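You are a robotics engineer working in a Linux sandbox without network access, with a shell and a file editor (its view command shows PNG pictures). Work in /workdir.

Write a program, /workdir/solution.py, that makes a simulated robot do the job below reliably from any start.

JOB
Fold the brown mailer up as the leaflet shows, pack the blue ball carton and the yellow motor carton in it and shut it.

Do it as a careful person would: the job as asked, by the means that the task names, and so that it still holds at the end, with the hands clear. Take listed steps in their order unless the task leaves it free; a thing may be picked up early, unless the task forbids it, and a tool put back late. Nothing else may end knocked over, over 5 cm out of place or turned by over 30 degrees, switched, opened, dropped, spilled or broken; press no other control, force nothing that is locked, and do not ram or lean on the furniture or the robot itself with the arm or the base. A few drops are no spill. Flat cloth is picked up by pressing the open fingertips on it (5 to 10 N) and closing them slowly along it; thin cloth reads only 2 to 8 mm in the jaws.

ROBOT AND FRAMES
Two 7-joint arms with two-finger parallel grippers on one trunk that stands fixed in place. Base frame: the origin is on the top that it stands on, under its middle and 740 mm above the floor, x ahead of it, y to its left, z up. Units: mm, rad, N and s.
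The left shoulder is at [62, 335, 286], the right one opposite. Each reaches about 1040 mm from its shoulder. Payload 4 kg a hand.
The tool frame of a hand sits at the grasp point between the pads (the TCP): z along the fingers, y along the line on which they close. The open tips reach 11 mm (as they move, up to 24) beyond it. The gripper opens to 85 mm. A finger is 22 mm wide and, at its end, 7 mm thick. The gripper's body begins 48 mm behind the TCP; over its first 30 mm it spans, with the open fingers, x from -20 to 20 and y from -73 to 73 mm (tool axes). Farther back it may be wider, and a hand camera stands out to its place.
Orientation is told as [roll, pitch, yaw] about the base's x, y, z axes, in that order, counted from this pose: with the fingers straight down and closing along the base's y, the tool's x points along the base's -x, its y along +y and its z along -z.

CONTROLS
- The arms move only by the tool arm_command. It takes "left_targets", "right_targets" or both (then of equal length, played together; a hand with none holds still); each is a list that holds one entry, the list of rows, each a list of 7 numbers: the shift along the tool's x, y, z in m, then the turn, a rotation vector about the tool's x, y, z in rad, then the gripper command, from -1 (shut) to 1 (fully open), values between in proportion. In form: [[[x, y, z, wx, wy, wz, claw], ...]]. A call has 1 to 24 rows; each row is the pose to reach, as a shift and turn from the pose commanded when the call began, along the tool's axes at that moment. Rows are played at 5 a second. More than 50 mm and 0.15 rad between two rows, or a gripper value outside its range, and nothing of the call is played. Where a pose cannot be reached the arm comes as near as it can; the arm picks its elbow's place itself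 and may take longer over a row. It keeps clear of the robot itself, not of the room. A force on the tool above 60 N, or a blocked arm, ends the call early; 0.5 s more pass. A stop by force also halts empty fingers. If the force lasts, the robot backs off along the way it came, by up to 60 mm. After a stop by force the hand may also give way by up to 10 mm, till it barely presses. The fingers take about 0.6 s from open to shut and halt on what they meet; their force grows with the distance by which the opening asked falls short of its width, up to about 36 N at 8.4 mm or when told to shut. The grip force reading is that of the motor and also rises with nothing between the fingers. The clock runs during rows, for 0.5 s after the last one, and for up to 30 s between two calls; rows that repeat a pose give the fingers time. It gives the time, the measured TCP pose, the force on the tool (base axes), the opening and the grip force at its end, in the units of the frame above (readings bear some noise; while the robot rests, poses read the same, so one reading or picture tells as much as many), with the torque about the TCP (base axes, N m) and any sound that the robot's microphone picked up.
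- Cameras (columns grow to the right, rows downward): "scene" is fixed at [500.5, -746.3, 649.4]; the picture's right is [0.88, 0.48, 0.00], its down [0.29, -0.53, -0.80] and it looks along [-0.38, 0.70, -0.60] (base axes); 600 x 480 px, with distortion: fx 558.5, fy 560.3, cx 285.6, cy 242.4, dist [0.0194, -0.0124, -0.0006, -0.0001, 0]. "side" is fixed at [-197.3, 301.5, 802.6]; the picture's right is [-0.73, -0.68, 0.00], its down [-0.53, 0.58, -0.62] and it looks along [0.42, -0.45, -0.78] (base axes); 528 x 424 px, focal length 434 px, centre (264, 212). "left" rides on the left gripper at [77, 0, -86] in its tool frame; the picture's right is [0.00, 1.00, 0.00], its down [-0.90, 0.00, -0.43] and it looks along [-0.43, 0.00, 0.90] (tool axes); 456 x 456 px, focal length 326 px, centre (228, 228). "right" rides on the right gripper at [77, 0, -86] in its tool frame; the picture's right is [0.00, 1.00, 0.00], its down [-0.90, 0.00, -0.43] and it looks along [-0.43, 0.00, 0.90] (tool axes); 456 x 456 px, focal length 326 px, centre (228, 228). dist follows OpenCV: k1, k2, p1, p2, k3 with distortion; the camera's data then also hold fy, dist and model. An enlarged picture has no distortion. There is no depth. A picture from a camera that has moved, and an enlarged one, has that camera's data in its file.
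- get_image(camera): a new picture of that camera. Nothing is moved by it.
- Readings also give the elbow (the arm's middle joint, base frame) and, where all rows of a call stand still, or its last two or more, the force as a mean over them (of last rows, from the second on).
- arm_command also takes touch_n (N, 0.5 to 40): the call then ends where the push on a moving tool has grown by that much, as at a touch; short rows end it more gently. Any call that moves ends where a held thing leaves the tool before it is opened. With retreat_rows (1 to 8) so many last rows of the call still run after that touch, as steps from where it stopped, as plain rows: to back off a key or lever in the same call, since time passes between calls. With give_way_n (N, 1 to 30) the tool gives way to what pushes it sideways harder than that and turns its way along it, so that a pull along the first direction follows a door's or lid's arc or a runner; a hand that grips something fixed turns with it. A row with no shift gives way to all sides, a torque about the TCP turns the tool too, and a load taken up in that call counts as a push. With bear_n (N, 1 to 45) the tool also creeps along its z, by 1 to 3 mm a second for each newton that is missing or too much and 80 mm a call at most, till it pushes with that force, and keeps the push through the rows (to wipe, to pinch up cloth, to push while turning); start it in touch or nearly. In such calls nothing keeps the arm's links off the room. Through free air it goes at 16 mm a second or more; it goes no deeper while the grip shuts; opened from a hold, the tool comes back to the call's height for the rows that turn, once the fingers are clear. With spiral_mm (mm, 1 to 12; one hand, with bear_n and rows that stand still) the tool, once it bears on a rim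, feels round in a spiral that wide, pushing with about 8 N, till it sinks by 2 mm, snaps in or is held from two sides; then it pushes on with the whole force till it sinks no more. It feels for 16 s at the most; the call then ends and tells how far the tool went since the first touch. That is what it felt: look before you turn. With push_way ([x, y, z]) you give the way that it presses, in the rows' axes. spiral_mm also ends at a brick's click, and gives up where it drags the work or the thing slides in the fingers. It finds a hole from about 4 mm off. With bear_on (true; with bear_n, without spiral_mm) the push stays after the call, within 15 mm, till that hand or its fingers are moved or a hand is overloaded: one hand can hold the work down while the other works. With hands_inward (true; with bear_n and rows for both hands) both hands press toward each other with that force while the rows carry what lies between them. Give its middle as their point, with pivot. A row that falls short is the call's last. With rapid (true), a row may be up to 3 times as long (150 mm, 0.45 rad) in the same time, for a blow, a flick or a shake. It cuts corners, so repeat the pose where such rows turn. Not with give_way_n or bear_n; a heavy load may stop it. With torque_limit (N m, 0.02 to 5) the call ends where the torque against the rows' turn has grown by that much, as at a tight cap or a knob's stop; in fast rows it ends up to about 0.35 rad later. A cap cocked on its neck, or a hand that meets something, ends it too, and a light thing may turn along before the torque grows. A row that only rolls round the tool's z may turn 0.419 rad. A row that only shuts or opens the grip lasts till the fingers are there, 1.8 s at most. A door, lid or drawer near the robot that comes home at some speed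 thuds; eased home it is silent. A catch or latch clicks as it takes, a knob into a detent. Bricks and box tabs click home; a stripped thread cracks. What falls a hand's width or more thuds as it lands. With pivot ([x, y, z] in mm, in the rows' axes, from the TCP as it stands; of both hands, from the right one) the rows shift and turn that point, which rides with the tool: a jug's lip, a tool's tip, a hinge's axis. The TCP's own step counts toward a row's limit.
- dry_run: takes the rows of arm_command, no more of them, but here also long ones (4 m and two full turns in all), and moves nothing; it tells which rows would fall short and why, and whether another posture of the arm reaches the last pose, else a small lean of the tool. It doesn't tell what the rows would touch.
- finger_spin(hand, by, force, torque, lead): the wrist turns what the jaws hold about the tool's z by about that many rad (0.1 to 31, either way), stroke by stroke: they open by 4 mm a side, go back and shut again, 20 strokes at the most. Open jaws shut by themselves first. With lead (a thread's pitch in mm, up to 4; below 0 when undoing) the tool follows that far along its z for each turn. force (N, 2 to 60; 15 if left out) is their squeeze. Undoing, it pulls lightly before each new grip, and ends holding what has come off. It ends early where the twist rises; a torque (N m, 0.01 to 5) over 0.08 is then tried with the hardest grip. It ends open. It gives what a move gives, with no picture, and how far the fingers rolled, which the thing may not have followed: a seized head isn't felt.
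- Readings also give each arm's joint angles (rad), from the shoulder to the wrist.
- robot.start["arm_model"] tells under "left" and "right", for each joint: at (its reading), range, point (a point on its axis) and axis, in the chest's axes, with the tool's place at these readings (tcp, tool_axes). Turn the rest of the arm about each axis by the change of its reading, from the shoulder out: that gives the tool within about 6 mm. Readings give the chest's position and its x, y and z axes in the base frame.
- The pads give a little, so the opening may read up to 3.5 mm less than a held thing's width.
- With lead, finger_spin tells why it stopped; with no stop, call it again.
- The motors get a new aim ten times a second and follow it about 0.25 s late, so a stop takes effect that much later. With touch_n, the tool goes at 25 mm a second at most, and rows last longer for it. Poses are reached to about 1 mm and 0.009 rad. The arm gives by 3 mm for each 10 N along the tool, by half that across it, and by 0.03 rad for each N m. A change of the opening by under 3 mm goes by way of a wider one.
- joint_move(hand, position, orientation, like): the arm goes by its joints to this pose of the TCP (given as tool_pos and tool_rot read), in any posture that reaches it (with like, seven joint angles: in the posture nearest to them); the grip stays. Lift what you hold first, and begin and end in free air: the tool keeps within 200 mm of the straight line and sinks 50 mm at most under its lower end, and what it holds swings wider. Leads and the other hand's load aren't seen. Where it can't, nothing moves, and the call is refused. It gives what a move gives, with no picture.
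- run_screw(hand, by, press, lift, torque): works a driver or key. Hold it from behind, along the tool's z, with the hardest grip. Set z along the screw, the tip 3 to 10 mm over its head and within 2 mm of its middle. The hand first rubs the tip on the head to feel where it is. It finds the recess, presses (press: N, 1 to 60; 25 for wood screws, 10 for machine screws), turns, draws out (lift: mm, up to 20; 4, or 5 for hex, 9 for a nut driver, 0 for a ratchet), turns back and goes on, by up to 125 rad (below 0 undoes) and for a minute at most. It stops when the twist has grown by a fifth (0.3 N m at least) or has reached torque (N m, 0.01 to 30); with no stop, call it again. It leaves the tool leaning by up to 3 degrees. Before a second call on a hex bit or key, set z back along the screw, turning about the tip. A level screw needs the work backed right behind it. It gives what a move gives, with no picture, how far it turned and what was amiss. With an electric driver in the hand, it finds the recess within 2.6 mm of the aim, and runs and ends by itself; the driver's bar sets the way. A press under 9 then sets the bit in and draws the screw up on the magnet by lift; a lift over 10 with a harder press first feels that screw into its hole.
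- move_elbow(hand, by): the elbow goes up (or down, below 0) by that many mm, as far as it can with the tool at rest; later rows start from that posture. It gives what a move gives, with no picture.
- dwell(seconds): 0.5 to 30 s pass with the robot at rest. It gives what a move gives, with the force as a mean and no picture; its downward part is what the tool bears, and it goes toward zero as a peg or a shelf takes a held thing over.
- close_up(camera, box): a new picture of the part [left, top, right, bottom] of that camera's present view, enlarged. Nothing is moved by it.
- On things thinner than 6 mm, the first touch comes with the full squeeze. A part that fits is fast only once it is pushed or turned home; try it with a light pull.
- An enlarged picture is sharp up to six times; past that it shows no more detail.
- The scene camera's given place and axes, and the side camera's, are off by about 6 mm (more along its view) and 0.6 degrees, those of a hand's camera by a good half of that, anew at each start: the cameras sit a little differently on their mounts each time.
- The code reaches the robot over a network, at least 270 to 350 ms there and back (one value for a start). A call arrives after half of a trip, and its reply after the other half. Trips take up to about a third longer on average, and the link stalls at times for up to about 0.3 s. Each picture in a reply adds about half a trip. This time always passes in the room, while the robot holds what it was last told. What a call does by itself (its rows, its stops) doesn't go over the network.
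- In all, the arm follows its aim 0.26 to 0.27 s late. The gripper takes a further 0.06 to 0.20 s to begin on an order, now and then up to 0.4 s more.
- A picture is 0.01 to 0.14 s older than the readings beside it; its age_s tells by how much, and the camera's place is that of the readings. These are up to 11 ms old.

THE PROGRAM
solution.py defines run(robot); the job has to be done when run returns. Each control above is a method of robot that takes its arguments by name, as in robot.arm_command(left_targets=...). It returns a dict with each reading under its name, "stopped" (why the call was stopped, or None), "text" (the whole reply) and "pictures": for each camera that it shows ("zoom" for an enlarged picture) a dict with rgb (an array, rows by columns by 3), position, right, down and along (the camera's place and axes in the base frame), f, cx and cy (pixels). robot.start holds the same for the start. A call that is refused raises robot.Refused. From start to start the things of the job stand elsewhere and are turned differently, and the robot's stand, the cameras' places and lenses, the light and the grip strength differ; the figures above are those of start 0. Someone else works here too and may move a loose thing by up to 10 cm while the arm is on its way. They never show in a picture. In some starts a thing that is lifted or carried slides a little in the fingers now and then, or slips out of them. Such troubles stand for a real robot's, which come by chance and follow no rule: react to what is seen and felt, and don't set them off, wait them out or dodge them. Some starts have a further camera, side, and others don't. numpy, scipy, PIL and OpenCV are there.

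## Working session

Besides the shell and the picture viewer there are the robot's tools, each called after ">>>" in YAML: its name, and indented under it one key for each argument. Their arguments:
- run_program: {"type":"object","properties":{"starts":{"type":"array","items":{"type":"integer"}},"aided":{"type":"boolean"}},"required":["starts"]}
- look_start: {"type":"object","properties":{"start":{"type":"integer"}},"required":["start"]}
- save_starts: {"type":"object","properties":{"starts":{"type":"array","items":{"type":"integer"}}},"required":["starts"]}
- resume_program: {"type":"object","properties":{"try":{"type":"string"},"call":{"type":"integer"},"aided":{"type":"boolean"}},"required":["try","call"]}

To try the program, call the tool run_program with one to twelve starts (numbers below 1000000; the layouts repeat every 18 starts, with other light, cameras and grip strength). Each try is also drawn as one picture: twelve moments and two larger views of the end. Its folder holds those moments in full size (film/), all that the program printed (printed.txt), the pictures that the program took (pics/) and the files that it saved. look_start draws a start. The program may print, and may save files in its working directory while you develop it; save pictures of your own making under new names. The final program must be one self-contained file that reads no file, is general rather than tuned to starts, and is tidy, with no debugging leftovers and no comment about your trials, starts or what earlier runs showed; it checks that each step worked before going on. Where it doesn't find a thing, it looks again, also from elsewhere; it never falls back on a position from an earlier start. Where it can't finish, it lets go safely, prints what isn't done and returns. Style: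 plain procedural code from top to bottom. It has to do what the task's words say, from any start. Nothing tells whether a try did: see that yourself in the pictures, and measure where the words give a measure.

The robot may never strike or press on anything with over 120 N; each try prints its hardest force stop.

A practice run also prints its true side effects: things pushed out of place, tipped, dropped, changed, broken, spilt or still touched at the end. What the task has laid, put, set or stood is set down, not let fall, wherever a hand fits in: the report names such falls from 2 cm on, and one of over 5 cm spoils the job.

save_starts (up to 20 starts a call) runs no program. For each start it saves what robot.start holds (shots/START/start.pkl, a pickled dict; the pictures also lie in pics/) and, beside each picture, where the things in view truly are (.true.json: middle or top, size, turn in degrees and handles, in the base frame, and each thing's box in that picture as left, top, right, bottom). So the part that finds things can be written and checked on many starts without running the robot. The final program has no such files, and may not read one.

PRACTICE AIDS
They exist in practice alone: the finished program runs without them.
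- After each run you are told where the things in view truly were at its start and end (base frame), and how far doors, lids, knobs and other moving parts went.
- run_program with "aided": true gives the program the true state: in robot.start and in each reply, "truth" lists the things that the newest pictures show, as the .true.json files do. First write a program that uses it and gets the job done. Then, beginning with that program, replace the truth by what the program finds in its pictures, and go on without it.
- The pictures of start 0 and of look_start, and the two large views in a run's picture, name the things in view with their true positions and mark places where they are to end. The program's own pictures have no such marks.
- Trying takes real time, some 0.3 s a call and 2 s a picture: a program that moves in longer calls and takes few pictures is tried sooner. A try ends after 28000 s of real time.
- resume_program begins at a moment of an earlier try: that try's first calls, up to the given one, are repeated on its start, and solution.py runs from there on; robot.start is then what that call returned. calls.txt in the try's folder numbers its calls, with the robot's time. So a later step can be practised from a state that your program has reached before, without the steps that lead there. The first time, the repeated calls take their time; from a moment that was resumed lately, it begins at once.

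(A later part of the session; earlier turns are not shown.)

```bash
cd /workdir; cat src/d3_look.py src/e_hold.py
```

```text
# ---------------------------------------------------------------- looking

def regions(mask, size):
    """The connected parts of a mask that are at least size cells wide, as masks over its flattened cells."""
    kernel = cv2.getStructuringElement(cv2.MORPH_ELLIPSE, (size, size))
    count, labels = cv2.connectedComponents(cv2.morphologyEx(mask.astype(np.uint8), cv2.MORPH_OPEN, kernel))
    return [labels.ravel() == label for label in range(1, count)]


def map_bench(views):
    """Finds the bench's edges, the walls and what else stands on the bench, by the colour round the blank."""
    shape = (181, 221)
    cells = grid(np.linspace(-800, 1000, shape[0]), np.linspace(-1100, 1100, shape[1]), [0])
    blank = covered(vec(*S.place[:2], 5000), cells, posed('mailer', S.place, {}))
    away = 10 * cv2.distanceTransform((~blank).reshape(shape).astype(np.uint8), cv2.DIST_L2, 5).ravel()
    shown, bare, wooden, red = np.zeros((4, len(cells)))
    for name in {view.name for view in views}:
        own = [view for view in views if view.name == name]
        visible = np.array([seen(view, cells) & (length(cells - view.eye) < (1100 if name in HANDS else 1700)) for view in own])
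        tints = np.array([read(cv2.blur(view.tint, (5, 5)), pixels(view, cells)) for view in own])
        beside = tints[visible & (away > 15) & (away < 80)]
        if len(beside) > 100:
            tints -= np.median(beside[beside.sum(-1) < np.median(beside.sum(-1)) + 0.02], 0)
            shown += visible.sum(0)
            bare += (visible & (np.abs(tints) < vec(0.03, 0.04)).all(-1)).sum(0)
            wooden += (visible & (tints.sum(-1) > 0.4)).sum(0)
            red += (visible & coloured(tints, 'tray')).sum(0)
    bare = (bare > 0.3 * shown) & ~blank
    top = cells[max(regions((bare | (away < 15)).reshape(shape), 5), key=np.sum) & bare]
    turns = S.place[2] - 90 + np.arange(-55, 55.1, 0.5)
    out = top @ heading(turns).T
    front = turns[np.argmax((out > np.quantile(out, 0.999, axis=0) - 30).sum(0))]
    S.edges = [(way, np.quantile(top @ way, 0.999) + 3) for way in heading(front + vec(0, 90, 180, 270))]
    S.walls = []
    for k in (1, 2, 3):
        depth = edge_distance(cells, [S.edges[k]])
        beyond = (depth < -20) & (depth > -200) & (edge_distance(cells, S.edges[:k] + S.edges[k + 1:]) > 0) & (shown > 0)
        if k == 2 or np.sum(beyond & (wooden > 0.5 * shown)) <= 0.3 * np.sum(beyond):
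            S.walls.append(S.edges[k])
    taken = (shown > 0) & ~bare & (away > 15) & (edge_distance(cells, S.edges) > 10)
    S.blocks = {}
    for k, part in enumerate(regions(taken.reshape(shape), 9)):
        low = np.mean(red[part] > 0.5 * shown[part]) > 0.25
        S.blocks[k] = make_block(cells[part], 25 if low else 270)


def fixed_views():
    return [take_view(name) for name in S.mounts if name not in HANDS]


def survey():
    """Finds the flat blank, measures the cameras' seats against it and maps the bench."""
    views = fixed_views() + [take_view(hand) for hand in HANDS]
    found = search(views, 'mailer')
    if found and found.share > 0.2:
        S.place = found.place
    first = min(HANDS, key=lambda hand: length(S.aim[hand][0][:2] - S.place[:2]))
    home = above(S.aim[first])
    views = pan(first) + fixed_views()
    swing_to(first, home, 0.0)
    views += pan(OTHER[first]) + fixed_views()
    found = search([view for view in views if view.name in HANDS], 'mailer')
    if found:
        found = fit(views, 'mailer', found.place, {}, {}, (25, 18, 12, 8, 5, 4, 3), tuple(S.mounts))
    if not found or found.share < 0.6:
        raise Failed('the flat blank was not found')
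    S.place, S.folds = found.place, {}
    map_bench(views)
    S.cartons = {name: found.place for name in CARTONS for found in [search(views, name)] if found}


def views_of(points):
    """Pictures of the fixed cameras and of the hands' cameras that have some of these points in view."""
    return fixed_views() + [take_view(hand) for hand in HANDS if share_seen(hand, measured(hand), points) > 0.15]


def fold_leeway():
    """How far each fold that can move may have moved since it was last seen."""
    leeway = {name: 6.0 for name in ('front', 'back', 'lid', 'flap')}
    for s in (1, -1):
        leeway['wing', s] = 6.0
        if s not in S.locked:
            leeway.update({('front ear', s): 6.0, ('back ear', s): 6.0, ('outer', s): 3.0, ('inner', s): 3.0})
    return {name: slack if S.folds.get(name, 0) > 10 else 1.5 for name, slack in leeway.items()}


def match_mailer(views, unsure):
    """Fits the mailer to the pictures: where it was, else round about. The unsure folds may stand at any angle."""
    found = fit(views, 'mailer', S.place, S.folds, fold_leeway(), (10, 6, 4))
    if found.share < 0.6:
        ranked = rank(views, 'mailer', S.place + grid(range(-132, 133, 12), range(-132, 133, 12), range(-42, 43, 6)), S.folds, 9)
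        other = best_fit(views, 'mailer', ranked, S.folds, fold_leeway(), (14, 9, 6, 4))
        if other.share > found.share + 0.15:
            found = other
    for name in unsure:
        def merit(angle):
            good, count = agreement(views, 'mailer', found.place, {**found.folds, name: angle})
            return 2 * good - count
        angle = max(range(0, 121, 10), key=merit)
        if merit(angle) > merit(found.folds.get(name, 0)) + 12:
            found = fit(views, 'mailer', found.place, {**found.folds, name: angle}, {**fold_leeway(), name: 10.0}, (8, 5, 4))
    return found


def look(unsure=(), quick=False):
    """Finds how the mailer lies now. Unless quick, a free hand goes to look too if the cameras leave doubt."""
    views = views_of(spots(mailer_points(S.folds), S.place))
    for tries in range(3):
        found = match_mailer(views, unsure)
        if found.share > 0.5:
            if found.doubt < 1.5 or apart(found.place, S.place) > 3 * found.doubt:
                S.place = found.place
            S.folds = found.folds
            if quick or found.doubt < 1.5 or tries == 2:
                return
        if quick or tries == 2:
            break
        views = views + go_and_see(spots(mailer_points(S.folds), S.place), [view for view in views if view.name in HANDS])
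    if not quick:
        raise Failed('the mailer was not found')


def folded(name):
    return S.folds.get(name, 0) > 60


def confirm(expected):
    """Checks in pictures that these folds stand about as expected."""
    S.folds.update(expected)
    look(list(expected))
    if any(S.folds[name] < angle - 25 for name, angle in expected.items()):
        raise Failed('a fold has sprung back')


def find_carton(name):
    """The place of a carton, seen by a hand's camera from nearby."""
    views = []
    for tries in range(4):
        guess = S.cartons.get(name, S.place)
        points = spots(grid((-40, 0, 40), (-30, 30), [20]), guess)
        if tries == 0:
            views = views_of(points)
        elif tries < 3 or name in S.cartons:
            views += go_and_see(points, [view for view in views if view.name in HANDS])
        found = search(views, name)
        if found and found.share > 0.35:
            S.cartons[name] = found.place
            near = [view for view in views if view.name in HANDS and length(view.eye - points.mean(0)) < 560]
            found = fit(near, name, found.place, {}, {}, (8, 5, 4)) if near else None
            if found and found.share > 0.45 and found.doubt < 5:
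                S.cartons[name] = found.place
                return found.place
    raise Failed(f'the {name} carton was not found')


# ---------------------------------------------------------------- holding and placing the mailer

def front_grip(u, tilt, camera):
    """A pinch on the front wall; tilt leans the wrist towards +u, and camera is the side that the camera faces."""
    return tips(vec(u, -54, 27), lean(tilt, U, camera * U))


GRIPS = {(u * s, tilt * s, camera): front_grip(u * s, tilt * s, camera)
         for u, tilt in ((58, 10), (48, 24), (30, 0)) for s in (1, -1) for camera in (1, -1)}


def grips_opposite(s):
    return {key: [grip] for key, grip in GRIPS.items() if key[0] * s < -40}


def tilted(grip, roll, pitch=0.0):
    """The grip with the mailer's side at +u raised by roll and its lid raised by pitch."""
    T, foot = rot(V, -roll) @ rot(U, pitch), vec(-93 * np.sign(roll), -54, 0)
    return foot + T @ (grip[0] - foot) + Z, T @ grip[1], grip[2]


def approach(hand, pose, swivel, balls):
    """Brings a hand down to a pose in the mailer's frame. A mailer that nobody holds is looked at first."""
    if S.holder is None:
        park(OTHER[hand], balls)
    rise(hand)
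    swing_to(hand, above(placed(pose)), swivel)
    if S.holder is None:
        expected = S.place
        look(quick=True)
        if apart(expected, S.place) > 15:
            raise Failed('the mailer has been moved')
    work(hand, [above(pose), pose, pose])


def enter(plan, part):
    """Brings the hand for a part of the plan to the start of its path, and returns that hand and that path."""
    approach(plan.hand[part], plan.path[part][0], plan.swivel[part], plan.balls[part])
    return plan.hand[part], plan.path[part]


def pinch(hand, grip, depth, opening):
    """Lowers the open fingers over an upright panel and shuts them on it."""
    if work(hand, [opened(grip, opening)], step=depth / 8, touch_n=12):
        raise Failed('the fingers came down on the card')
    S.holder = hand
    work(hand, [opened(grip, 18), grip, grip, grip])
    check_pinch(hand)


def check_pinch(hand):
    if not 0.8 < width(hand) < 7:
        raise Failed('the card is not between the fingers')


def take_hold(hand, key, swivel, balls):
    if (hand, key) != (S.holder, S.grip):
        let_go()
        approach(hand, opened(shifted(GRIPS[key], 50 * Z), 34), swivel, balls)
        pinch(hand, GRIPS[key], 50, 34)
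        S.grip = key


def hold_front(plan):
    take_hold(plan.hand['hold'], plan.key['hold'], plan.swivel['hold'], plan.balls['hold'])
    return plan.hand['hold'], GRIPS[plan.key['hold']]


def let_go(opening=30.0):
    hand, S.holder, S.grip = S.holder, None, None
    if hand:
        if S.aim[hand][2] < opening and width(hand) > 0.8:
            set_grip(hand, opening)
        glide(hand, [shifted(S.aim[hand], 50 * Z)], step=20)
        rise(hand)


def pressing(u, v, R, opening=0.0):
    """The pose with the lowest corner of the fingertips a little above a spot of the flat card."""
    down = R.T @ -Z
    corner = vec(11 * np.clip(down[0] * 50, -1, 1), (opening / 2 + 3.3) * np.clip(down[1] * 50, -1, 1), -3)
    return tips(vec(u, v, 13), R, opening, corner + 3 * unit(down * vec(0, 1, 1)))


def touch_card(hand, pose):
    if not work(hand, [shifted(pose, -16 * Z)], step=2, touch_n=2):
        raise Failed('the fingers did not meet the card')
    S.holder = hand


def bear_down(hand, pose, force):
    """A hand that stands at a pressing pose presses the card on the bench and keeps pressing."""
    touch_card(hand, pose)
    for _ in range(3):
        press(hand, force, 3, bear_on=True)
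        if S.readings[hand + '_contact_force'][2] > 0.6 * force:
            return
    raise Failed('the holding hand does not press on the card')


def slide(goal, wish):
    """Slides the mailer to goal by its front wall, if possible in the wished grip. Returns whether a way was found."""
    def room(places):
        return np.minimum(mailer_room(places), support([(0, -20, 0)], places))

    ends, vias = np.array([S.place, goal]), stations(70, 30)
    options = {(hand, key): min(ease_at(hand, [above(grip), grip], ends)[0].min(), 25)
               + 10 * ((hand, key) == wish) + 10 * ((hand, key) == (S.holder, S.grip))
               for hand in HANDS for key, grip in GRIPS.items()}
    for hand, key in sorted(options, key=options.get, reverse=True)[:8]:
        margin, places, swivel = route(hand, GRIPS[key], S.place, goal, vias, room)
        if margin > 5:
            break
    else:
        return False
    balls = ease_at(hand, [GRIPS[key]], places, swivels=(swivel,))[2][:, 0]
    if S.holder == hand:
        park(OTHER[hand], balls)
    take_hold(hand, key, swivel, balls)
    places = places + np.linspace(1, 0, len(places))[:, None] * wrap(S.place - places[0])
    for part in np.array_split(places[1:], 1 + int(apart(places[0], places[-1]) / 200)):
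        glide(hand, [placed(shifted(GRIPS[key], Z), place) for place in part], step=25)
        S.place = part[-1]
        check_pinch(hand)
        raise_elbow(hand)
    work(hand, [GRIPS[key]])
    look()
    return True


def drag(goal):
    """Draws the flat blank some way towards goal with a fingertip, which slips on it for half of its stroke."""
    shift = unplaced((goal * vec(1, 1, 0), DOWN, 0))[0]
    shift *= min(1, 65 / length(shift))
    starts = {(turn, camera): pressing(*-0.4 * shift[:2], lean(30, heading(turn), camera * heading(turn)))
              for turn in range(0, 360, 30) for camera in (1, -1)}
    plan = choose([way_of(work={key: [pose, shifted(pose, 1.8 * shift)] for key, pose in starts.items()})], S.place[None])[0]
    if plan.margin < -15:
        raise Failed('no hand reaches the flat blank')
    hand, path = enter(plan, 'work')
    touch_card(hand, path[0])
    press(hand, 8, 3, shift=frames(S.place)[1] @ (1.8 * shift))
    let_go()
    S.place = S.place + (goal - S.place) * min(1, 65 / apart(goal, S.place))
    look()


def arrange(ways):
    """Picks a way to do a step, and first moves the mailer if there is a better place for it."""
    plan = choose(ways, S.place[None])[0]
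    for _ in range(0 if folded('front') else 5):
        places = safe(S.place + grid(range(-180, 181, 15), range(-180, 181, 15), [0]))
        other = choose(ways, places)[0] if plan.margin < 8 and len(places) else plan
        if other.score <= plan.score:
            break
        drag(other.place)
        plan = choose(ways, S.place[None])[0]
    if plan.margin < 20 and folded('front'):
        for other in choose(ways, stations(30, 15))[:10]:
            if other.score <= plan.score:
                break
            if slide(other.place, (other.hand.get('hold'), other.key.get('hold'))):
                plan = other
                break
    if plan.margin < -15:
        raise Failed('the arms cannot reach the mailer as this step needs')
    return plan
```

```bash
cd /workdir; cat src/f_steps.py
```

```text
# ---------------------------------------------------------------- the walls

def lifting(u, deg, overlap):
    """Upright shut fingers with their narrow side against the edge of the front wall as it rises."""
    radius = 60.5 - overlap
    return tips(vec(u, -54 - radius * cos(deg), radius * sin(deg) - 0.5), lean(0, -V, -V), 0.0, CORNER)


def ploughing(u, f, deg, radius, tilt=38.0, turn=0.0):
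    """Leaning shut fingers under the front wall (f = -1) or the back wall (f = 1) as it is folded by deg."""
    way = f * cos(turn) * V + sin(turn) * U
    return tips(swung(vec(u, 54 * f, CARD / 2), f * V, deg, radius), lean(tilt, way, way), 0.0, CORNER)


def front_path(u, tilt, turn):
    rising = [lifting(u, *at) for at in ((0, 8), (5, 8), (12, 8), (22, 8), (30, 7), (45, 6), (60, 5), (70, 4))]
    return ([shifted(lifting(u, 0, -9.5), 9 * Z), lifting(u, 0, -4.5)] + rising + [lifting(u, 70, -12), lifting(u, 15, -25)]
            + [ploughing(u, -1, deg, radius, tilt, turn) for deg, radius in [(12, 80)] + [(d, 50) for d in range(18, 147, 8)]])


def raise_front():
    """Lifts the front wall by its edge, then folds it well past upright so that it stays up."""
    holds = {(turn, camera): [pressing(0, 30 + abs(turn) / 4, lean(25, heading(90 + turn), camera * heading(90 + turn)), 80)]
             for turn in (0, 25, -25, 50, -50) for camera in (1, -1)}
    paths = {(u, turn): front_path(u, 35, turn) for u, turn in ((30, 0), (-30, 0), (30, 30), (-30, -30))}
    plan = arrange([way_of(0, [(0, -40, 0)], swept({'front': 30}, {'front': 90}, {'front': 145}), hold=holds, work=paths)])
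    holder, path = enter(plan, 'hold')
    bear_down(holder, path[0], 35)
    hand, path = enter(plan, 'work')
    work(hand, path[1:10], step=2.5)
    work(hand, path[10:14], step=10)
    work(hand, path[14:], step=8)
    wait(4)
    work(hand, path[:20:-1] + [shifted(path[20], -30 * V)], step=12)
    rise(hand)
    let_go()
    confirm({'front': 85})


def back_path(s, turn):
    R = ploughing(0, 1, 0, 0, turn=turn)[1]
    spiral = ((20, 15, 198), (20, 30, 195), (20, 45, 192), (0, 60, 188), (0, 80, 175), (-20, 95, 150), (-20, 98, 120),
              (-20, 98, 80), (-20, 100, 50), (-20, 115, 50), (-20, 130, 52), (-20, 138, 54), (-20, 142, 54))
    return ([tips(vec(35 * s, v, z), R, 0.0, CORNER) for v, z in ((305, 30), (254, 16))]
            + [ploughing(u * s, 1, deg, radius, turn=turn) for u, deg, radius in spiral])


def raise_back():
    """Tips the blank so that a finger gets under the lid, then folds the back wall well past upright."""
    ways = []
    for s in (1, -1):
        moving = np.vstack([swept({'back': 15}, {'back': 60}, {'back': 150}), grid((100 * s, 160 * s, 222 * s), (-55, 55), [50])])
        ways.append(way_of(
            s, [(-150 * s, -10, 0), (0, 54, 0)], moving, work={turn: back_path(s, turn * s) for turn in (0, 25)},
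            hold={key: [grip, tilted(grip, 25 * s, 14)] for key, grip in GRIPS.items() if abs(key[0]) < 50},
            hold_side={(turn, camera): [pressing(-150 * s, -10, lean(38, way, rot(Z, camera) @ way))]
                       for turn in (0, 30) for way in [-s * cos(turn) * U - sin(turn) * V] for camera in (0, 90, -90)}))
    plan = arrange(ways)
    holder, grip = hold_front(plan)
    work(holder, [tilted(grip, 0, 14), tilted(grip, 25 * plan.side, 14)], step=10)
    check_pinch(holder)
    hand, path = enter(plan, 'work')
    work(hand, path[1:2], step=15)
    work(holder, [tilted(grip, 0, 14), tilted(grip, 0, 5)], step=10, turn=0.08)
    let_go()
    S.folds['back'] = 5
    S.holder = hand
    approach(holder, plan.path['hold_side'][0], plan.swivel['hold_side'], None)
    bear_down(holder, plan.path['hold_side'][0], 25)
    work(hand, path[2:], step=12)
    for force in (15, 25, 35):
        press(hand, force, 10)
    press(hand, 35, 20)
    work(hand, path[:9:-1] + [shifted(path[10], 90 * V)], step=12)
    rise(hand)
    let_go()
    confirm({'back': 84})


def sweeping(s, f, crease, radius, gain, deg):
    """Leaning shut fingers on the outer face of an ear or wing with an upright crease, as it is folded by deg."""
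    turn = -5 + min(deg, 150) * gain
    way = s * cos(turn) * U - f * sin(turn) * V
    R, face = lean(38, way, way), s * sin(deg) * U + f * cos(deg) * V
    point = crease + radius * (s * cos(deg) * U - f * sin(deg) * V) + face * (CARD / 2 + 6.3 * abs(face @ R[:, 1]))
    return tips(point, R, 0.0, CORNER)


def sweep_path(s, f, crease, radius, gain, most):
    arc = [sweeping(s, f, crease, radius, gain, deg) for deg in np.linspace(0, most, 13)]
    behind = shifted(arc[0], 22 * f * V)
    return [shifted(behind, 60 * s * U), behind] + arc


def sweep(hand, path, s, seconds):
    """Folds an ear or wing far past square, so that it springs back to square, and leaves it."""
    work(hand, path[:2], step=25)
    work(hand, path[2:], step=9)
    wait(seconds)
    work(hand, [path[12], path[10], path[8], shifted(path[8], 70 * s * U)], step=20)


def ear_paths(s):
    return (sweep_path(s, 1, vec(90.2 * s, 54, 28), 33, 0.28, 165),
            sweep_path(s, -1, vec(90.2 * s, -54, 28), 33, 0.16, 150))


def fold_ears():
    """Folds in the two ears of one side."""
    sides = [s for s in (1, -1) if not (folded(('back ear', s)) and folded(('front ear', s)))]
    if not sides:
        return
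    plan = arrange([way_of(s, work={0: sum(ear_paths(s), [])}, hold=grips_opposite(s)) for s in sides])
    hold_front(plan)
    hand, _ = enter(plan, 'work')
    for path in ear_paths(plan.side):
        sweep(hand, path, plan.side, 2)
    rise(hand)
    confirm({('back ear', plan.side): 86, ('front ear', plan.side): 82})


def nudge_path(u, turn):
    arc = [ploughing(u, 1, deg, 50, turn=turn) for deg in (70, 95, 80)]
    away = shifted(arc[0], 90 * V)
    return [away, shifted(arc[0], 10 * V)] + arc[1:] + [away]


def side_pose(s, point, opening, tilt, finger):
    """A hand at a side wall; point is the outer face of its inner finger (-1) or the pad of its outer finger (1)."""
    R = lean(tilt, s * U, -V)
    outward = np.sign(R[:, 1] @ (s * U))
    return tips(point, R, opening, outward * finger * (opening / 2 + 6.3 * (finger < 0)) * V)


def side_paths(s):
    """The paths that get under a side wall, raise it, and roll its inner part over the ears."""
    crease = vec(93 * s, -8, CARD / 2)
    under = [side_pose(s, vec(238 * s, -8, 25), 0, 25, -1), side_pose(s, vec(203 * s, -8, 12), 0, 38, -1)]
    rising = [side_pose(s, swung(crease, s * U, deg, radius), opening, 38, -1) for deg, radius, opening in
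              ((25, 106, 0), (50, 104, 0), (70, 100, 0), (70, 100, 28), (70, 100, 55), (85, 98, 55))]
    rolling = [side_pose(s, vec(u * s, -8, z), opening, tilt, 1) for u, z, opening, tilt in
               ((115, 52, 55, 38), (97, 42, 55, 38), (96, 36, 48, 20), (95, 32, 38, 0), (95, 20, 36, 0),
                (95, 13, 30, 0), (95, 12, 20, 0))]
    return under, rising, rolling


def lock_side(hand, s):
    """Squeezes the rolled wall, drags its tabs down to their slots and presses them home. Returns whether they clicked."""
    grip, clicks = side_pose(s, vec(94.5 * s, -8, 12), 9, 0, 1), S.clicks
    work(hand, [opened(grip, 20), opened(grip, 12), opened(grip, 6), opened(grip, 0), opened(grip, 0)], step=3)
    work(hand, [opened(grip, 7)] * 3 + [opened(shifted(grip, -7 * Z), 7)], step=2)
    work(hand, [opened(grip, 7), opened(grip, 40)], step=4)
    over = tips(vec(88 * s, -8, 82), grip[1])
    work(hand, [opened(over, 40), over, over], step=20)
    for v in (0, 24, -20):
        top = shifted(over, v * V - 25 * Z)
        work(hand, [shifted(top, 14 * Z)], step=15)
        work(hand, [top, top], step=3)
        work(hand, [shifted(top, 20 * Z)], step=10)
        if S.clicks >= clicks + 2:
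            break
    return S.clicks > clicks


def roll_side():
    """Raises one side wall and rolls it over the ears until its tabs click into their slots."""
    ways = []
    for s in (s for s in (1, -1) if s not in S.locked):
        holds = {key: path + [tilted(path[0], 12 * s)] for key, path in grips_opposite(s).items()}
        ways.append(way_of(s, [(0, 0, 0), (-93 * s, -20, 0)], grid((160 * s, 222 * s), (-55, 0, 55), [30]),
                           work={0: sum(side_paths(s), [])}, hold=holds))
        if not S.locked and S.folds['back'] < 83:
            ways[-1].parts['nudge'] = {turn: nudge_path(30 * s, turn * s) for turn in (0, 30, 55)}
    plan = arrange(ways)
    s = plan.side
    holder, grip = hold_front(plan)
    if 'nudge' in plan.path:
        hand, path = enter(plan, 'nudge')
        work(hand, path[1:2], step=25)
        work(hand, path[2:3], step=6)
        work(hand, path[3:4], step=2)
        work(hand, path[4:], step=20)
    under, rising, rolling = side_paths(s)
    hand, _ = enter(plan, 'work')
    work(holder, [tilted(grip, 12 * s)], step=10, turn=0.08)
    check_pinch(holder)
    work(hand, under[1:], step=15)
    work(holder, [grip], step=10, turn=0.08)
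    work(hand, rising, step=11)
    S.folds.update({('outer', s): 50, ('top', s): 40, ('inner', s): 60})
    work(hand, rolling[:4], step=6, turn=0.07)
    work(hand, rolling[4:], step=3)
    if not lock_side(hand, s):
        raise Failed('the tabs of a side wall did not click home')
    rise(hand)
    confirm({('outer', s): 90, ('top', s): 85, ('inner', s): 95})
    S.locked.append(s)


# ---------------------------------------------------------------- the lid

LID_HINGE = vec(0, 57.5, 62)
FLAP_HINGE = vec(0, 62, 166.3)


def wing_path(s):
    return sweep_path(s, 1, vec(82.5 * s, 61, 122), 36, 0.35, 172)


def lid_grip(u, height, tilt, camera):
    return tips(vec(u, FLAP_HINGE[1], height), lean(tilt, U, camera * U))


def over_lid(grip):
    """The open hand above the upright lid, which leans back a little."""
    return opened(shifted(grip, (250 - grip[0][2]) * Z + 10 * V), 64)


def pinch_lid(plan, part):
    hand, (_, grip, *_) = enter(plan, part)
    if work(hand, [opened(shifted(grip, 10 * V), 64)], step=8, touch_n=12):
        raise Failed('the fingers came down on the flap')
    work(hand, [opened(shifted(grip, 10 * V), 30), opened(grip, 15), grip, grip, grip], step=4)
    check_pinch(hand)
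    return hand


def fold_wing():
    """One hand holds the lid by its top while the other folds a wing."""
    ways = []
    for s in (s for s in (1, -1) if not folded(('wing', s))):
        grips = {(tilt, camera): lid_grip(0, 152, -s * tilt, camera) for tilt in (0, 12) for camera in (1, -1)}
        ways.append(way_of(s, work={0: wing_path(s)}, hold_lid={key: [over_lid(grip), grip] for key, grip in grips.items()}))
    if not ways:
        return
    plan = arrange(ways)
    let_go()
    S.holder = pinch_lid(plan, 'hold_lid')
    hand, path = enter(plan, 'work')
    sweep(hand, path, plan.side, 5)
    rise(hand)
    let_go(50)
    confirm({('wing', plan.side): 95})


def bending(camera, deg):
    """The pinch on the flap with the flap bent forward by deg."""
    (p, R, _), T = lid_grip(0, 175, 0, camera), rot(U, deg)
    return FLAP_HINGE + T @ (p - FLAP_HINGE), T @ R, 0.0


def on_lid(deg, along):
    """A point of the lid once it has come down by deg from upright, and the way that its outer face looks."""
    return LID_HINGE + along * (cos(deg) * Z - sin(deg) * V), cos(deg) * V + sin(deg) * Z


def touching(point, face, finger, opening, tilt, camera):
    """An open hand whose front (-1) or rear (1) fingertip touches the card at point."""
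    R = lean(tilt, -V, camera * U)
    return tips(point + (CARD / 2 + 3.15) * face, R, opening, vec(0, finger * np.sign(R[1, 1]) * (opening / 2 + 3.15), -3.15))


def tuck_path(camera):
    """The front finger leads the flap's edge in behind the front wall; then the rear finger takes the lid down."""
    path = []
    for lid, flap, along, opening, tilt in (
            (-6, 15, 45, 30, 15), (-2, 42, 45, 30, 15), (14, 46, 44, 35, 15), (30, 50, 42, 45, 15), (42, 60, 39, 45, 22),
            (47, 75, 37, 45, 30), (48, 95, 35, 45, 32), (49, 114, 34, 45, 32), (57, 114, 34, 45, 31), (64, 114, 34, 45, 30)):
        point, face = on_lid(lid + flap, along)
        path.append(touching(point - LID_HINGE + on_lid(lid, 104.3)[0], face, -1, opening, tilt, camera))
    return path + [touching(*on_lid(lid, along), 1, opening, tilt, camera) for lid, along, opening, tilt in
                   ((68, 63, 45, 20), (71, 62, 70, 10), (80, 62, 72, 8), (90, 62, 72, 8), (94, 62, 72, 8))]


def shut_lid():
    """With one finger behind the mailer, the other hand bends the flap, tucks it in and presses the lid down."""
    backs = {turn: ploughing(0, 1, 84, 34, 45, turn) for turn in (0, 30, -30)}
    plan = arrange([way_of(
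        bend={camera: [over_lid(bending(camera, 0))] + [bending(camera, deg) for deg in range(0, 71, 10)] for camera in (1, -1)},
        tuck={camera: tuck_path(camera) for camera in (1, -1)},
        hold_back={turn: [shifted(pose, 45 * V), pose] for turn, pose in backs.items()})])
    let_go()
    holder, path = enter(plan, 'hold_back')
    S.holder = holder
    work(holder, [shifted(path[1], 8 * V)], step=15)
    work(holder, path[1:], step=3)
    hand, path = pinch_lid(plan, 'bend'), plan.path['bend']
    work(hand, path[2:], step=10, turn=0.09)
    wait(5)
    work(hand, [path[7], path[6], path[5], opened(path[5], 30)], step=10, turn=0.09)
    work(hand, [opened(shifted(path[5], -70 * path[5][1][:, 2]), 30)], step=15)
    hand, path = enter(plan, 'tuck')
    for pose in path[1:]:
        work(hand, [pose], step=6, turn=0.07)
    wait(5)
    work(hand, [shifted(path[-1], 60 * Z)], step=8)
    rise(hand)
    work(holder, plan.path['hold_back'][:1], step=15)
    let_go()
    confirm({'lid': 95, 'flap': 90})
```

```bash
cd /workdir; cat src/g_pack.py src/h_run.py dev/aid.py dev/res.py dev/t3.py dev/vl.py dev/sec.sh dev/build.sh; cat /tmp/q3.py
```

```text
# ---------------------------------------------------------------- the cartons

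LEANS = ((12, 1), (26, 1), (26, -1))    # tilts and camera sides with which a hand stays clear of the open lid
CARRY = 90.0


def carton_grip(name, tilt, camera, lift=0.0):
    """A grip across a carton, in its own frame, with the wrist leaning along its length."""
    _, wide, high = CARTONS[name]
    point = vec(-10 * sin(tilt), 0, TRAY_FLOOR + lift + high - 12.5 + 11 * sin(tilt))
    p, R, _ = tips(point, lean(tilt, U, camera * U), wide)
    return p, R, wide - 10


def in_mailer(place):
    """A carton's middle in the mailer's frame."""
    return unplaced((place * vec(1, 1, 0), np.eye(3), 0))[0]


def is_packed(name):
    """Looks for a carton and tells whether it lies in the mailer."""
    spot = in_mailer(find_carton(name))
    if (np.abs(spot[:2]) < (72, 40)).all():
        S.packed[name] = spot
    return name in S.packed


def berth(name):
    """The place for a carton in the mailer's frame: the yellow one goes beside the blue one, or else on it."""
    if name == 'blue':
        return vec(-26, 4, -90)
    u = S.packed['blue'][0]
    return vec(next(spot for spot in (u + 56, u - 56, u) if abs(spot) < 45 or spot == u), 4, -90)


def picks(name, place, leans):
    """The ways to pick a carton up at a place, the easiest first."""
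    found = []
    for hand, (tilt, camera), flip in product(HANDS, leans, (0, 180)):
        path = [above(carton_grip(name, tilt, camera)), carton_grip(name, tilt, camera, 50)]
        (margin,), (swivel,), (balls,) = ease_at(hand, path, [place + flip * Z], swivels=(0, -20, 20, -45, 45, -70, 70))
        found.append(SimpleNamespace(hand=hand, lean=(tilt, camera), place=place + flip * Z, margin=margin,
                                     swivel=swivel, balls=balls))
    return sorted(found, key=lambda pick: -pick.margin)


def check_carton(name, hand):
    if abs(width(hand) - CARTONS[name][1] + 1.5) > 5:
        raise Failed(f'the {name} carton is not in the fingers')


def pick_up(name, pick):
    """Looks at a carton once more from just above it, grips it and lifts it."""
    hand, grip, wide = pick.hand, carton_grip(name, *pick.lean), CARTONS[name][1]
    park(OTHER[hand], pick.balls)
    travel(hand, placed(opened(shifted(grip, 130 * Z), wide + 20), pick.place), pick.swivel)
    found = fit([take_view(hand)], name, pick.place, {}, {}, (12, 8, 5, 4))
    if found.share < 0.4 or apart(found.place, pick.place) > 25:
        raise Failed(f'the {name} carton has been moved')
    pick.place = found.place
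    low = placed(grip, pick.place)
    glide(hand, [opened(shifted(low, 30 * Z), wide + 20)], step=25)
    if glide(hand, [opened(low, wide + 20)], step=4, touch_n=6) and measured(hand)[0][2] > low[0][2] + 5:
        raise Failed(f'the fingers came down on something beside the {name} carton')
    glide(hand, [opened(S.aim[hand], wide + 4)] + [opened(S.aim[hand], grip[2])] * 3)
    check_carton(name, hand)
    S.carrier = hand
    glide(hand, [shifted(low, 10 * Z), shifted(low, CARRY * Z)], step=15)
    check_carton(name, hand)


def carry(name, pick, start, goal):
    """Carries a carton low over the bench and round the lid, or high over everything if there is no such way."""
    hand, grip = pick.hand, carton_grip(name, *pick.lean, CARRY)
    points = spots(mailer_points(S.folds), S.place)
    S.blocks['lid'] = make_block(points[points[:, 2] > 70], 225)
    vias = grid(range(-200, 601, 50), range(-600, 601, 50), [0])
    margin, places, swivel = route(hand, grip, start, goal, vias, lambda places: edge_distance(places * vec(1, 1, 0), S.edges) - 20)
    del S.blocks['lid']
    park(OTHER[hand], ease_at(hand, [grip], places, swivels=(swivel,))[2][:, 0])
    if margin > 0:
        glide(hand, [placed(grip, place) for place in places[1:]], step=30, turn=0.12)
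    else:
        travel(hand, placed(grip, goal), ease_at(hand, [above(grip), grip], [goal], swivels=(0, -20, 20, -45, 45))[1][0])
    check_carton(name, hand)


def set_down(name, pick, place, most):
    """Lowers a carton until it rests, and lets go unless that is more than most mm above the bench."""
    hand, low = pick.hand, placed(carton_grip(name, *pick.lean), place)
    glide(hand, [shifted(low, (CARRY - 10) * Z)], step=15)
    if not glide(hand, [shifted(low, -10 * Z)], step=4, touch_n=5) or measured(hand)[0][2] > low[0][2] + most:
        glide(hand, [shifted(low, CARRY * Z)], step=15)
        raise Failed(f'the {name} carton did not come to rest where it should')
    rest = opened(S.aim[hand], CARTONS[name][1] + 7)
    S.carrier, S.cartons[name] = None, place
    glide(hand, [rest] * 3)
    glide(hand, [shifted(rest, 20 * Z), shifted(rest, 160 * Z)], step=20)


def move_carton(name, pick, goal):
    """Takes a carton to the place that goal() tells. If that fails with the carton in hand, it is taken back."""
    pick_up(name, pick)
    try:
        carry(name, pick, pick.place, goal())
        look(quick=True)
        set_down(name, pick, goal(), 25)
    except Failed:
        if S.carrier and width(pick.hand) > CARTONS[name][1] - 7:
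            p, R, _ = S.aim[pick.hand]
            carry(name, pick, vec(p[0], p[1], bearing(R[:, 0] * pick.lean[1])), pick.place)
            set_down(name, pick, pick.place, 60)
        raise


def pack(name):
    """Puts a carton in the open mailer and checks that it lies there."""
    def goal():
        return spots(berth(name)[None] * vec(1, 1, 0), S.place)[0] + (S.place[2] + berth(name)[2]) * Z

    if is_packed(name):
        return
    options = picks(name, S.cartons[name], LEANS)
    options = [pick for pick in options if pick.margin > max(min(options[0].margin - 10, 15), -15)]
    if not options:
        raise Failed(f'no hand reaches the {name} carton')
    plan = arrange([way_of(workers=(pick.hand,), work={k: [placed(carton_grip(name, *pick.lean), berth(name))]})
                    for k, pick in enumerate(options)])
    let_go()
    move_carton(name, options[plan.key['work']], goal)
    if not is_packed(name):
        raise Failed(f'the {name} carton is not in the mailer')


# ---------------------------------------------------------------- the job

def back_off():
    """Lets go and takes both hands up, each first back along its fingers, the holding one last."""
    for hand in sorted(HANDS, key=lambda hand: hand == S.holder):
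        S.aim[hand] = p, R, opening = measured(hand)
        if p[2] < CLEAR - 30:
            try:
                if width(hand) > max(opening, 0) + 0.8:
                    set_grip(hand, width(hand) + 16)
                glide(hand, [shifted(S.aim[hand], -50 * R[:, 2])], step=12)
                rise(hand)
            except (Failed, S.robot.Refused) as trouble:
                print(f'The {hand} hand could not back off: {trouble}')
    S.holder = S.grip = S.carrier = None
    try:
        stand_clear()
    except (Failed, S.robot.Refused) as trouble:
        print(f'The hands could not stand clear: {trouble}')


def persist(step, *arguments):
    """Does a step. After a failure it lets go, looks again and starts the step anew, a few times at most."""
    for attempts_left in range(4, -1, -1):
        try:
            if attempts_left < 4 and step is not survey:
                look([name for name in fold_leeway() if name not in ('lid', 'flap') or folded(('wing', 1))])
            return step(*arguments)
        except (Failed, S.robot.Refused) as trouble:
            back_off()
            if not attempts_left:
                raise Failed(trouble)
            print(f'Trying again, since {trouble}.')


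def begin(robot):
    S.robot, S.readings, S.clicks = robot, dict(robot.start), 0
    S.holder = S.grip = S.carrier = None
    S.place, S.folds, S.locked, S.cartons, S.packed = vec(250, 0, 90), {}, [], {}, {}
    S.blocks, S.walls = {}, [(Z, 5000.0)]
    S.aim = {hand: (None, None, min(width(hand), 85.0)) for hand in HANDS}
    S.aim = {hand: measured(hand) for hand in HANDS}
    S.mounts = {name: np.zeros(len(MOUNT_LEEWAY)) for name in robot.start['pictures']}
    S.casts = {name: np.zeros(2, np.float32) for name in S.mounts}
    for name, picture in robot.start['pictures'].items():
        balance([view_of(name, picture)])


JOB = (('finding the blank', survey), ('raising the front wall', raise_front), ('raising the back wall', raise_back),
       ('folding in the first two ears', fold_ears), ('folding in the other two ears', fold_ears),
       ('locking the first side wall', roll_side), ('locking the other side wall', roll_side),
       ('packing the blue carton', pack, 'blue'), ('packing the yellow carton', pack, 'yellow'),
       ('folding the first wing', fold_wing), ('folding the other wing', fold_wing), ('shutting the lid', shut_lid))


def run(robot):
    begin(robot)
    for done, (_, step, *arguments) in enumerate(JOB):
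        try:
            persist(step, *arguments)
        except Failed as trouble:
            print(f'Stopped, since {trouble}. Not done: ' + ', '.join(entry[0] for entry in JOB[done:]) + '.')
            return
    back_off()
    print('The mailer is folded, packed and shut.')


# ================================================================ development overlay
import pickle, time, sys, traceback
np.set_printoptions(suppress=True, precision=1, linewidth=220)
_log = open('log.txt', 'w'); _T = {}; _N = [0, time.time(), 0]; _call = call
def log(*a): print(*a, file=_log, flush=True)
_NAMES = {'front wall': 'front', 'back wall': 'back', 'lid': 'lid', 'tuck flap': 'flap'}
for _w, _s in (('right', 1), ('left', -1)):
    for _a, _b in (('front ear',) * 2, ('back ear',) * 2, ('outer wall', 'outer'), ('wall top', 'top'), ('inner wall', 'inner'), ('lid wing', 'wing')):
        _NAMES[f'{_w} {_a}'] = (_b, _s)
def _note(r):
    for t in r.get('truth') or []: _T[t['name'].replace('brown mailer ', '')] = t
def _short(k): return k if isinstance(k, str) else '+-'[k[1] < 0] + ''.join(w[0] for w in k[0].split())
def true_folds(): return {k: _T[n]['now'] for n, k in _NAMES.items() if n in _T}
def true_place():
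    t = _T.get('brown mailer'); return None if t is None else vec(*t['centre'][:2], t['yaw'])
def state():
    if 'brown mailer' not in _T: return ''
    t = _T['brown mailer']
    return ' '.join(f'{_short(k)}={a:.0f}' for k, a in true_folds().items() if abs(a) >= 2) + f' @{t["centre"][0]:.0f},{t["centre"][1]:.0f},{t["yaw"]:.0f}' + (f' tilt{t["tilt"]}' if t['tilt'] else '')
def call(control, **kw):
    try: r = _call(control, **kw)
    except S.robot.Refused as e:
        _N[0] += 1; log(f'#{_N[0]} REFUSED {control} {kw.get("hand")} {str(e)[:300]}'); raise
    _N[0] += 1; _note(r)
    h = kw.get('hand') or ('left' if 'left_targets' in kw else 'right' if 'right_targets' in kw else None)
    who = [f.name for f in traceback.extract_stack()[-7:-1] if f.name not in ('glide', 'work', '<module>', 'run', 'persist', '_persist')]
    line = f'#{_N[0]} {time.time()-_N[1]:.0f}/{S.readings["time_s"]:.0f} {control[:5]} {">".join(who[-3:])}'
    if h and hasattr(S, 'place'):
        p, R, _ = unplaced(measured(h)); M = frames(S.place)[1]
        line += f' {h[0]} tip{(p + R[:, 2] * tip_length(width(h))).round().astype(int)} F{M.T @ S.readings[h + "_contact_force"]} w{width(h)} q{np.array(S.readings[h + "_joint angles"])}'
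    extra = [l[:260] for l in r['text'].split('\n') if l and not l.startswith(('left_', 'right_', 'time_s', 'chest', 'left joints', 'right joints', 'stopped in'))]
    if control not in ('get_image', 'close_up'): log(line, state(), (r.get('stopped') or '')[:90], extra or '')
    return r
def keep(tag, views, **more):
    _N[2] += 1
    views = [{**vars(v), 'rgb': cv2.imencode('.png', v.rgb)[1]} for v in views]
    views = [{k: x for k, x in v.items() if k in ('name', 'rgb', 'eye', 'R', 'focal', 'centre', 'dist', 'balls')} for v in views]
    pickle.dump(dict(tag=tag, views=views, truth=dict(_T), true_folds=true_folds(), true_place=true_place(), n=_N[0],
                     readings={k: v for k, v in S.readings.items() if k not in ('pictures', 'truth', 'text')},
                     S={k: v for k, v in vars(S).items() if k not in ('robot', 'readings', 'views', 'room')}, **more), open(f'look{_N[2]:03}.pkl', 'wb'))
_choose = choose
def choose(ways, places):
    t = time.time(); plans = _choose(ways, places); p = plans[0]
    log(f'  choose {len(places)} {time.time()-t:.1f}s', p.place, 'side', p.side, f'margin {p.margin:.0f}', p.hand, p.key, {k: float(v) for k, v in p.swivel.items()})
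    return plans
def report(tag): print(f'#{_N[0]} t{S.readings["time_s"]:.0f} {tag}', end='; '); log('==', tag, f'rt={time.time()-_N[1]:.0f}', state())
_begin, _persist, _match, _look, _map, _find, _search, _back_off = begin, persist, match_mailer, look, map_bench, find_carton, search, back_off
CHEAT = True
def begin(robot): _note(robot.start); _begin(robot)
def persist(step, *a):
    try: _persist(step, *a)
    except Failed: raise
    except Exception:
        log(traceback.format_exc()); raise
    report(step.__name__)
    pickle.dump({k: v for k, v in vars(S).items() if k not in ('robot', 'readings')}, open(f'state{_N[0]:03}.pkl', 'wb'))
def back_off():
    log('!! back_off', repr(sys.exc_info()[1])); _back_off()
def _errors(place, folds):
    tf = true_folds(); bad = {_short(k): f'{folds.get(k, 0):.0f}/{a:.0f}' for k, a in tf.items() if abs(folds.get(k, 0) - a) > 6}
    return wrap(place - true_place()), bad
def match_mailer(views, unsure):
    t = time.time(); keep(traceback.extract_stack()[-4].name, views, unsure=list(unsure)); r = _match(views, unsure)
    log(f'  look{_N[2]:03} {[v.name[:2] for v in views]} {r.good}/{r.count} doubt {r.doubt:.1f} {time.time()-t:.1f}s', *(_errors(r.place, r.folds) if _T else ()))
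    return r
def look(unsure=(), quick=False):
    try: _look(unsure, quick)
    except Failed:
        if not (_T and CHEAT): raise
        log('  MISS failed'); print('MISS', end='; '); S.place = true_place(); S.folds.update(true_folds())
    if _T and CHEAT:
        e, _ = _errors(S.place, S.folds); tf = true_folds()
        if apart(e, 0 * e) > 7 or any(abs(S.folds.get(k, 0) - tf.get(k, 0)) > 20 for k in unsure if k in tf):
            log('  MISS', e); print('MISS', end='; '); S.place = true_place(); S.folds.update(tf)
def map_bench(views):
    keep('survey', views); _map(views)
    log('  room', [(round(float(bearing(w))), round(float(o))) for w, o in S.edges], len(S.walls), [(b[2], b[1][-4:].round()) for b in S.blocks.values()], _errors(S.place, {}) if _T else S.place)
    log('  mounts', {k: v.round(1).tolist() for k, v in S.mounts.items()})
_CN = {'blue': 'blue ball carton', 'yellow': 'yellow motor carton'}
def search(views, kind):
    r = _search(views, kind)
    if kind in _CN and len(views) < 12: keep('carton', views, kind=kind)
    t = _T.get(_CN.get(kind, 'brown mailer'))
    log(f'  search {kind} look{_N[2]:03}', len(views), r and f'{r.place} {r.good}/{r.count} doubt {r.doubt:.1f}', t and (t['centre'], t['yaw'], t['tilt']))
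    return r
"""res.py RUNDIR CALL JOBINDEX : writes dev/resume.py, an overlay that restores the state saved at that call."""
import sys, base64
run, n, k = sys.argv[1], int(sys.argv[2]), int(sys.argv[3])
blob = base64.b64encode(open(f'/workdir/runs/{run}/state{n:03}.pkl', 'rb').read()).decode()
open('/workdir/dev/resume.py', 'w').write(f'''
import base64
def begin(robot):
    _note(robot.start); vars(S).update(pickle.loads(base64.b64decode({blob!r}))); S.robot, S.readings = robot, dict(robot.start); _N[0] = {n}
JOB = JOB[{k}:]
''')
"""Offline dry run of the planning: true places stand in for vision."""
import sys,time,os; sys.path.insert(0,'/workdir/dev')
import fake
os.chdir('/tmp'); exec(open('/workdir/solution.py').read())
import util
def survey():
    S.place=true_place(); S.folds={}; ty=vec(*_T['blue ball carton']['centre'])
    for h in HANDS: pan(h)
    front={4:-45,6:-45,13:-45,11:180,15:180}.get(LAYOUT,0)
    off={0:362,1:380,2:363,3:375,4:330,5:365,6:373,7:355,8:360,9:320,10:405,11:130,12:360,13:350,14:365,15:130,16:420,17:410}[LAYOUT]
    w=heading(front+vec(0,90,180,270)); o=ty@w[1]+260
    S.edges=list(zip(w,[off,o,800-off,1260-o])); S.walls=S.edges[1:3]
    S.cartons={k:vec(*_T[n]['centre'][:2],_T[n]['yaw']) for k,n in _CN.items()}
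    S.blocks={0:make_block(spots(grid((-65,65),(-85,85),[0]),(S.cartons['blue']+S.cartons['yellow'])/2),25)}
    if LAYOUT==11: S.blocks[1]=make_block(np.array([(290,150,0),(400,-265,0),(660,-330,0),(660,190,0)],float),270)
    elif LAYOUT==15: S.blocks[1]=make_block(np.array([(345,90,0),(345,-340,0),(660,-400,0),(660,150,0)],float),270)
    else: S.blocks[1]=make_block(spots(grid((-210,210),(0,250),[0]),vec(*(S.place[:2]+(off-S.place[:2]@w[0,:2]-450)*w[0,:2]),front+90)),270)
def look(unsure=(),quick=False): pass
def find_carton(name): return S.cartons[name]
def fit(views,kind,place,*a): return SimpleNamespace(share=1,place=place)
def check_carton(*a): pass
_lock=lock_side
def lock_side(*a): _lock(*a); return True
_sd=set_down
def set_down(name,pick,place,most): S.carrier,S.cartons[name]=None,place; rise(pick.hand)
_arr=arrange
def arrange(ways):
    a=S.place; p=_arr(ways); print(f'[{p.margin:.0f}'+(f' @{S.place[0]:.0f},{S.place[1]:.0f},{wrap(S.place[2]):.0f}' if a is not S.place else '')+']',end=''); return p
def report(tag): print(tag[:7],end=' ')
JOB=(('s',survey),)+JOB[1:]
for LAYOUT in map(int,sys.argv[1:]):
    _T.clear(); _N[1]=time.time(); print(LAYOUT,end=' '); f=fake.Fake(LAYOUT,globals()); run(f); print('   ',round(f.t),round(time.time()-_N[1]))
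import pickle, cv2, numpy as np, glob, os, sys, time
from types import SimpleNamespace
sys.path.insert(0, '/workdir/dev')
np.set_printoptions(suppress=True, precision=1, linewidth=200)
def tinted(v):
    light = np.log(cv2.GaussianBlur(v.rgb.astype(np.float32), (0, 0), 0.7) + 4); v.tint = light[..., :2] - light[..., 1:]; return v
def load_look(f):
    d = pickle.load(open(f, 'rb')); d['views'] = [tinted(SimpleNamespace(**{**v, 'rgb': cv2.imdecode(v['rgb'], 1)})) for v in d['views']]; return d
def sheet(ims, k=300, n=5, out='/tmp/a.png'):
    cells = []
    for im in ims:
        if im.ndim == 2: im = cv2.cvtColor(im, cv2.COLOR_GRAY2RGB)
        s = k / max(im.shape[:2]); im = cv2.resize(im, None, fx=s, fy=s, interpolation=cv2.INTER_AREA); c = np.zeros((k, k, 3), np.uint8); c[:im.shape[0], :im.shape[1]] = im[:k, :k]; cells.append(c)
    while len(cells) % n: cells.append(cells[0] * 0)
    cv2.imwrite(out, np.vstack([np.hstack(cells[i:i + n]) for i in range(0, len(cells), n)])[:, :, ::-1])
exec(''.join(open(f).read() for f in sorted(glob.glob('/workdir/src/*.py'))))
def fresh():
    S.mounts = {n: np.zeros(8) for n in ('left', 'right', 'scene', 'side')}; S.casts = {n: np.zeros(2, np.float32) for n in S.mounts}; S.folds = {}; S.holder = None; S.locked = []
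def from_start(n):
    import util
    st = util.load(n); fresh(); S.readings = st; S.aim = {h: (0, 0, 85.) for h in HANDS}; S.aim = {h: measured(h) for h in HANDS}
    views = [view_of(k, p) for k, p in st['pictures'].items()]
    for v in views: balance([v])
    return views, util.truth(n)
def tplace(t): return vec(*t['centre'][:2], t['yaw'])
def overlay(view, kind, place, folds, reach=4):
    im = view.rgb.copy(); sol = posed(kind, place, folds)
    for p in pixels(view, outline_in(view, kind, sol)[2]): cv2.circle(im, tuple(p.round().astype(int).tolist()), 1, (255, 0, 0), -1)
    for p in find_edges(view, kind, sol, reach)[1]: cv2.circle(im, tuple(p.round().astype(int).tolist()), 1, (0, 255, 0), -1)
    return im
#!/bin/sh
# sec.sh RUNDIR FROM TO [COLS] [DROP-REGEX] : compact log between call numbers; folds that did not change are left out
python3 - "$@" <<'P'
import sys,re
run,a,b=sys.argv[1],int(sys.argv[2]),int(sys.argv[3]); cols=int(sys.argv[4]) if len(sys.argv)>4 else 190; drop=sys.argv[5] if len(sys.argv)>5 else None
n=0; last={}
for l in open(f'/workdir/runs/{run}/log.txt'):
    l=l.rstrip()
    if l.startswith('#'): n=int(l.split()[0][1:])
    if not a<=n<=b: continue
    l=re.sub(r' q\[[^]]*\]','',l).replace('arm_c ','').replace('np.float64',''); l=re.sub(' +',' ',l).replace('[ ','[')
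    l=re.sub(r'^(#\d+) \d+/\d+ ',r'\1 ',l); l=re.sub(r'stopped in row (\d+) \([a-z ]+\): the force on the tool changed.{0,32}',r'TOUCH\1',l)
    if drop and re.search(drop,l): continue
    if l.startswith(('#','==')):
        now=dict(re.findall(r' ([+\-a-z]+)=(-?\d+)',l)); now.pop('rt',None); m=re.search(r' @\S+',l); now['@']=m and m.group(0)
        l=re.sub(r' ([+\-a-z]+)=(-?\d+)',lambda m:'' if last.get(m.group(1))==m.group(2) else m.group(0),l)
        if m and last.get('@')==now['@']: l=l.replace(now['@'],'')
        if m: last=now
        l=re.sub(r'^(#\d+ (?:joint |dwell |move_ )?)\S*?([a-z_]+>?[a-z_]*) ([lr] tip)',r'\1\2 \3',l)
        l=re.sub(r' F\[([^]]*)\]',lambda m:'' if max(abs(float(x)) for x in m.group(1).split())<2 else m.group(0),l)
    print(l[:cols])
P
#!/bin/sh
cd /workdir; cat src/*.py "$@" > solution.py; python3 -m py_compile solution.py
exec(open('/workdir/dev/vl.py').read())
def restore(f):
    d=load_look(f); vars(S).update(d['S'])
    for v in d['views']: v.tint-=S.casts[v.name]
    return d
d=restore('runs/036_start8/look009.pkl'); views=d['views']; print(S.folds, d['true_folds'])
f=fit(views,'mailer',S.place,S.folds,fold_leeway(),(10,6,4))
for name in d['unsure']:
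    print(name,[(a,)+tuple(map(int,agreement(views,'mailer',f.place,{**f.folds,name:a}))) for a in range(0,121,10)])
ims=[]
for v in views:
    c=pixels(v,spots(vec(0,0,50)[None],f.place))[0].astype(int); r=int(v.focal[0]*260/length(v.eye-f.place*vec(1,1,0)))
    im=overlay(v,'mailer',f.place,f.folds); im=cv2.copyMakeBorder(im,400,400,400,400,0); ims.append(im[400+c[1]-r:400+c[1]+r,400+c[0]-r:400+c[0]+r])
sheet(ims,k=480,n=3)
```

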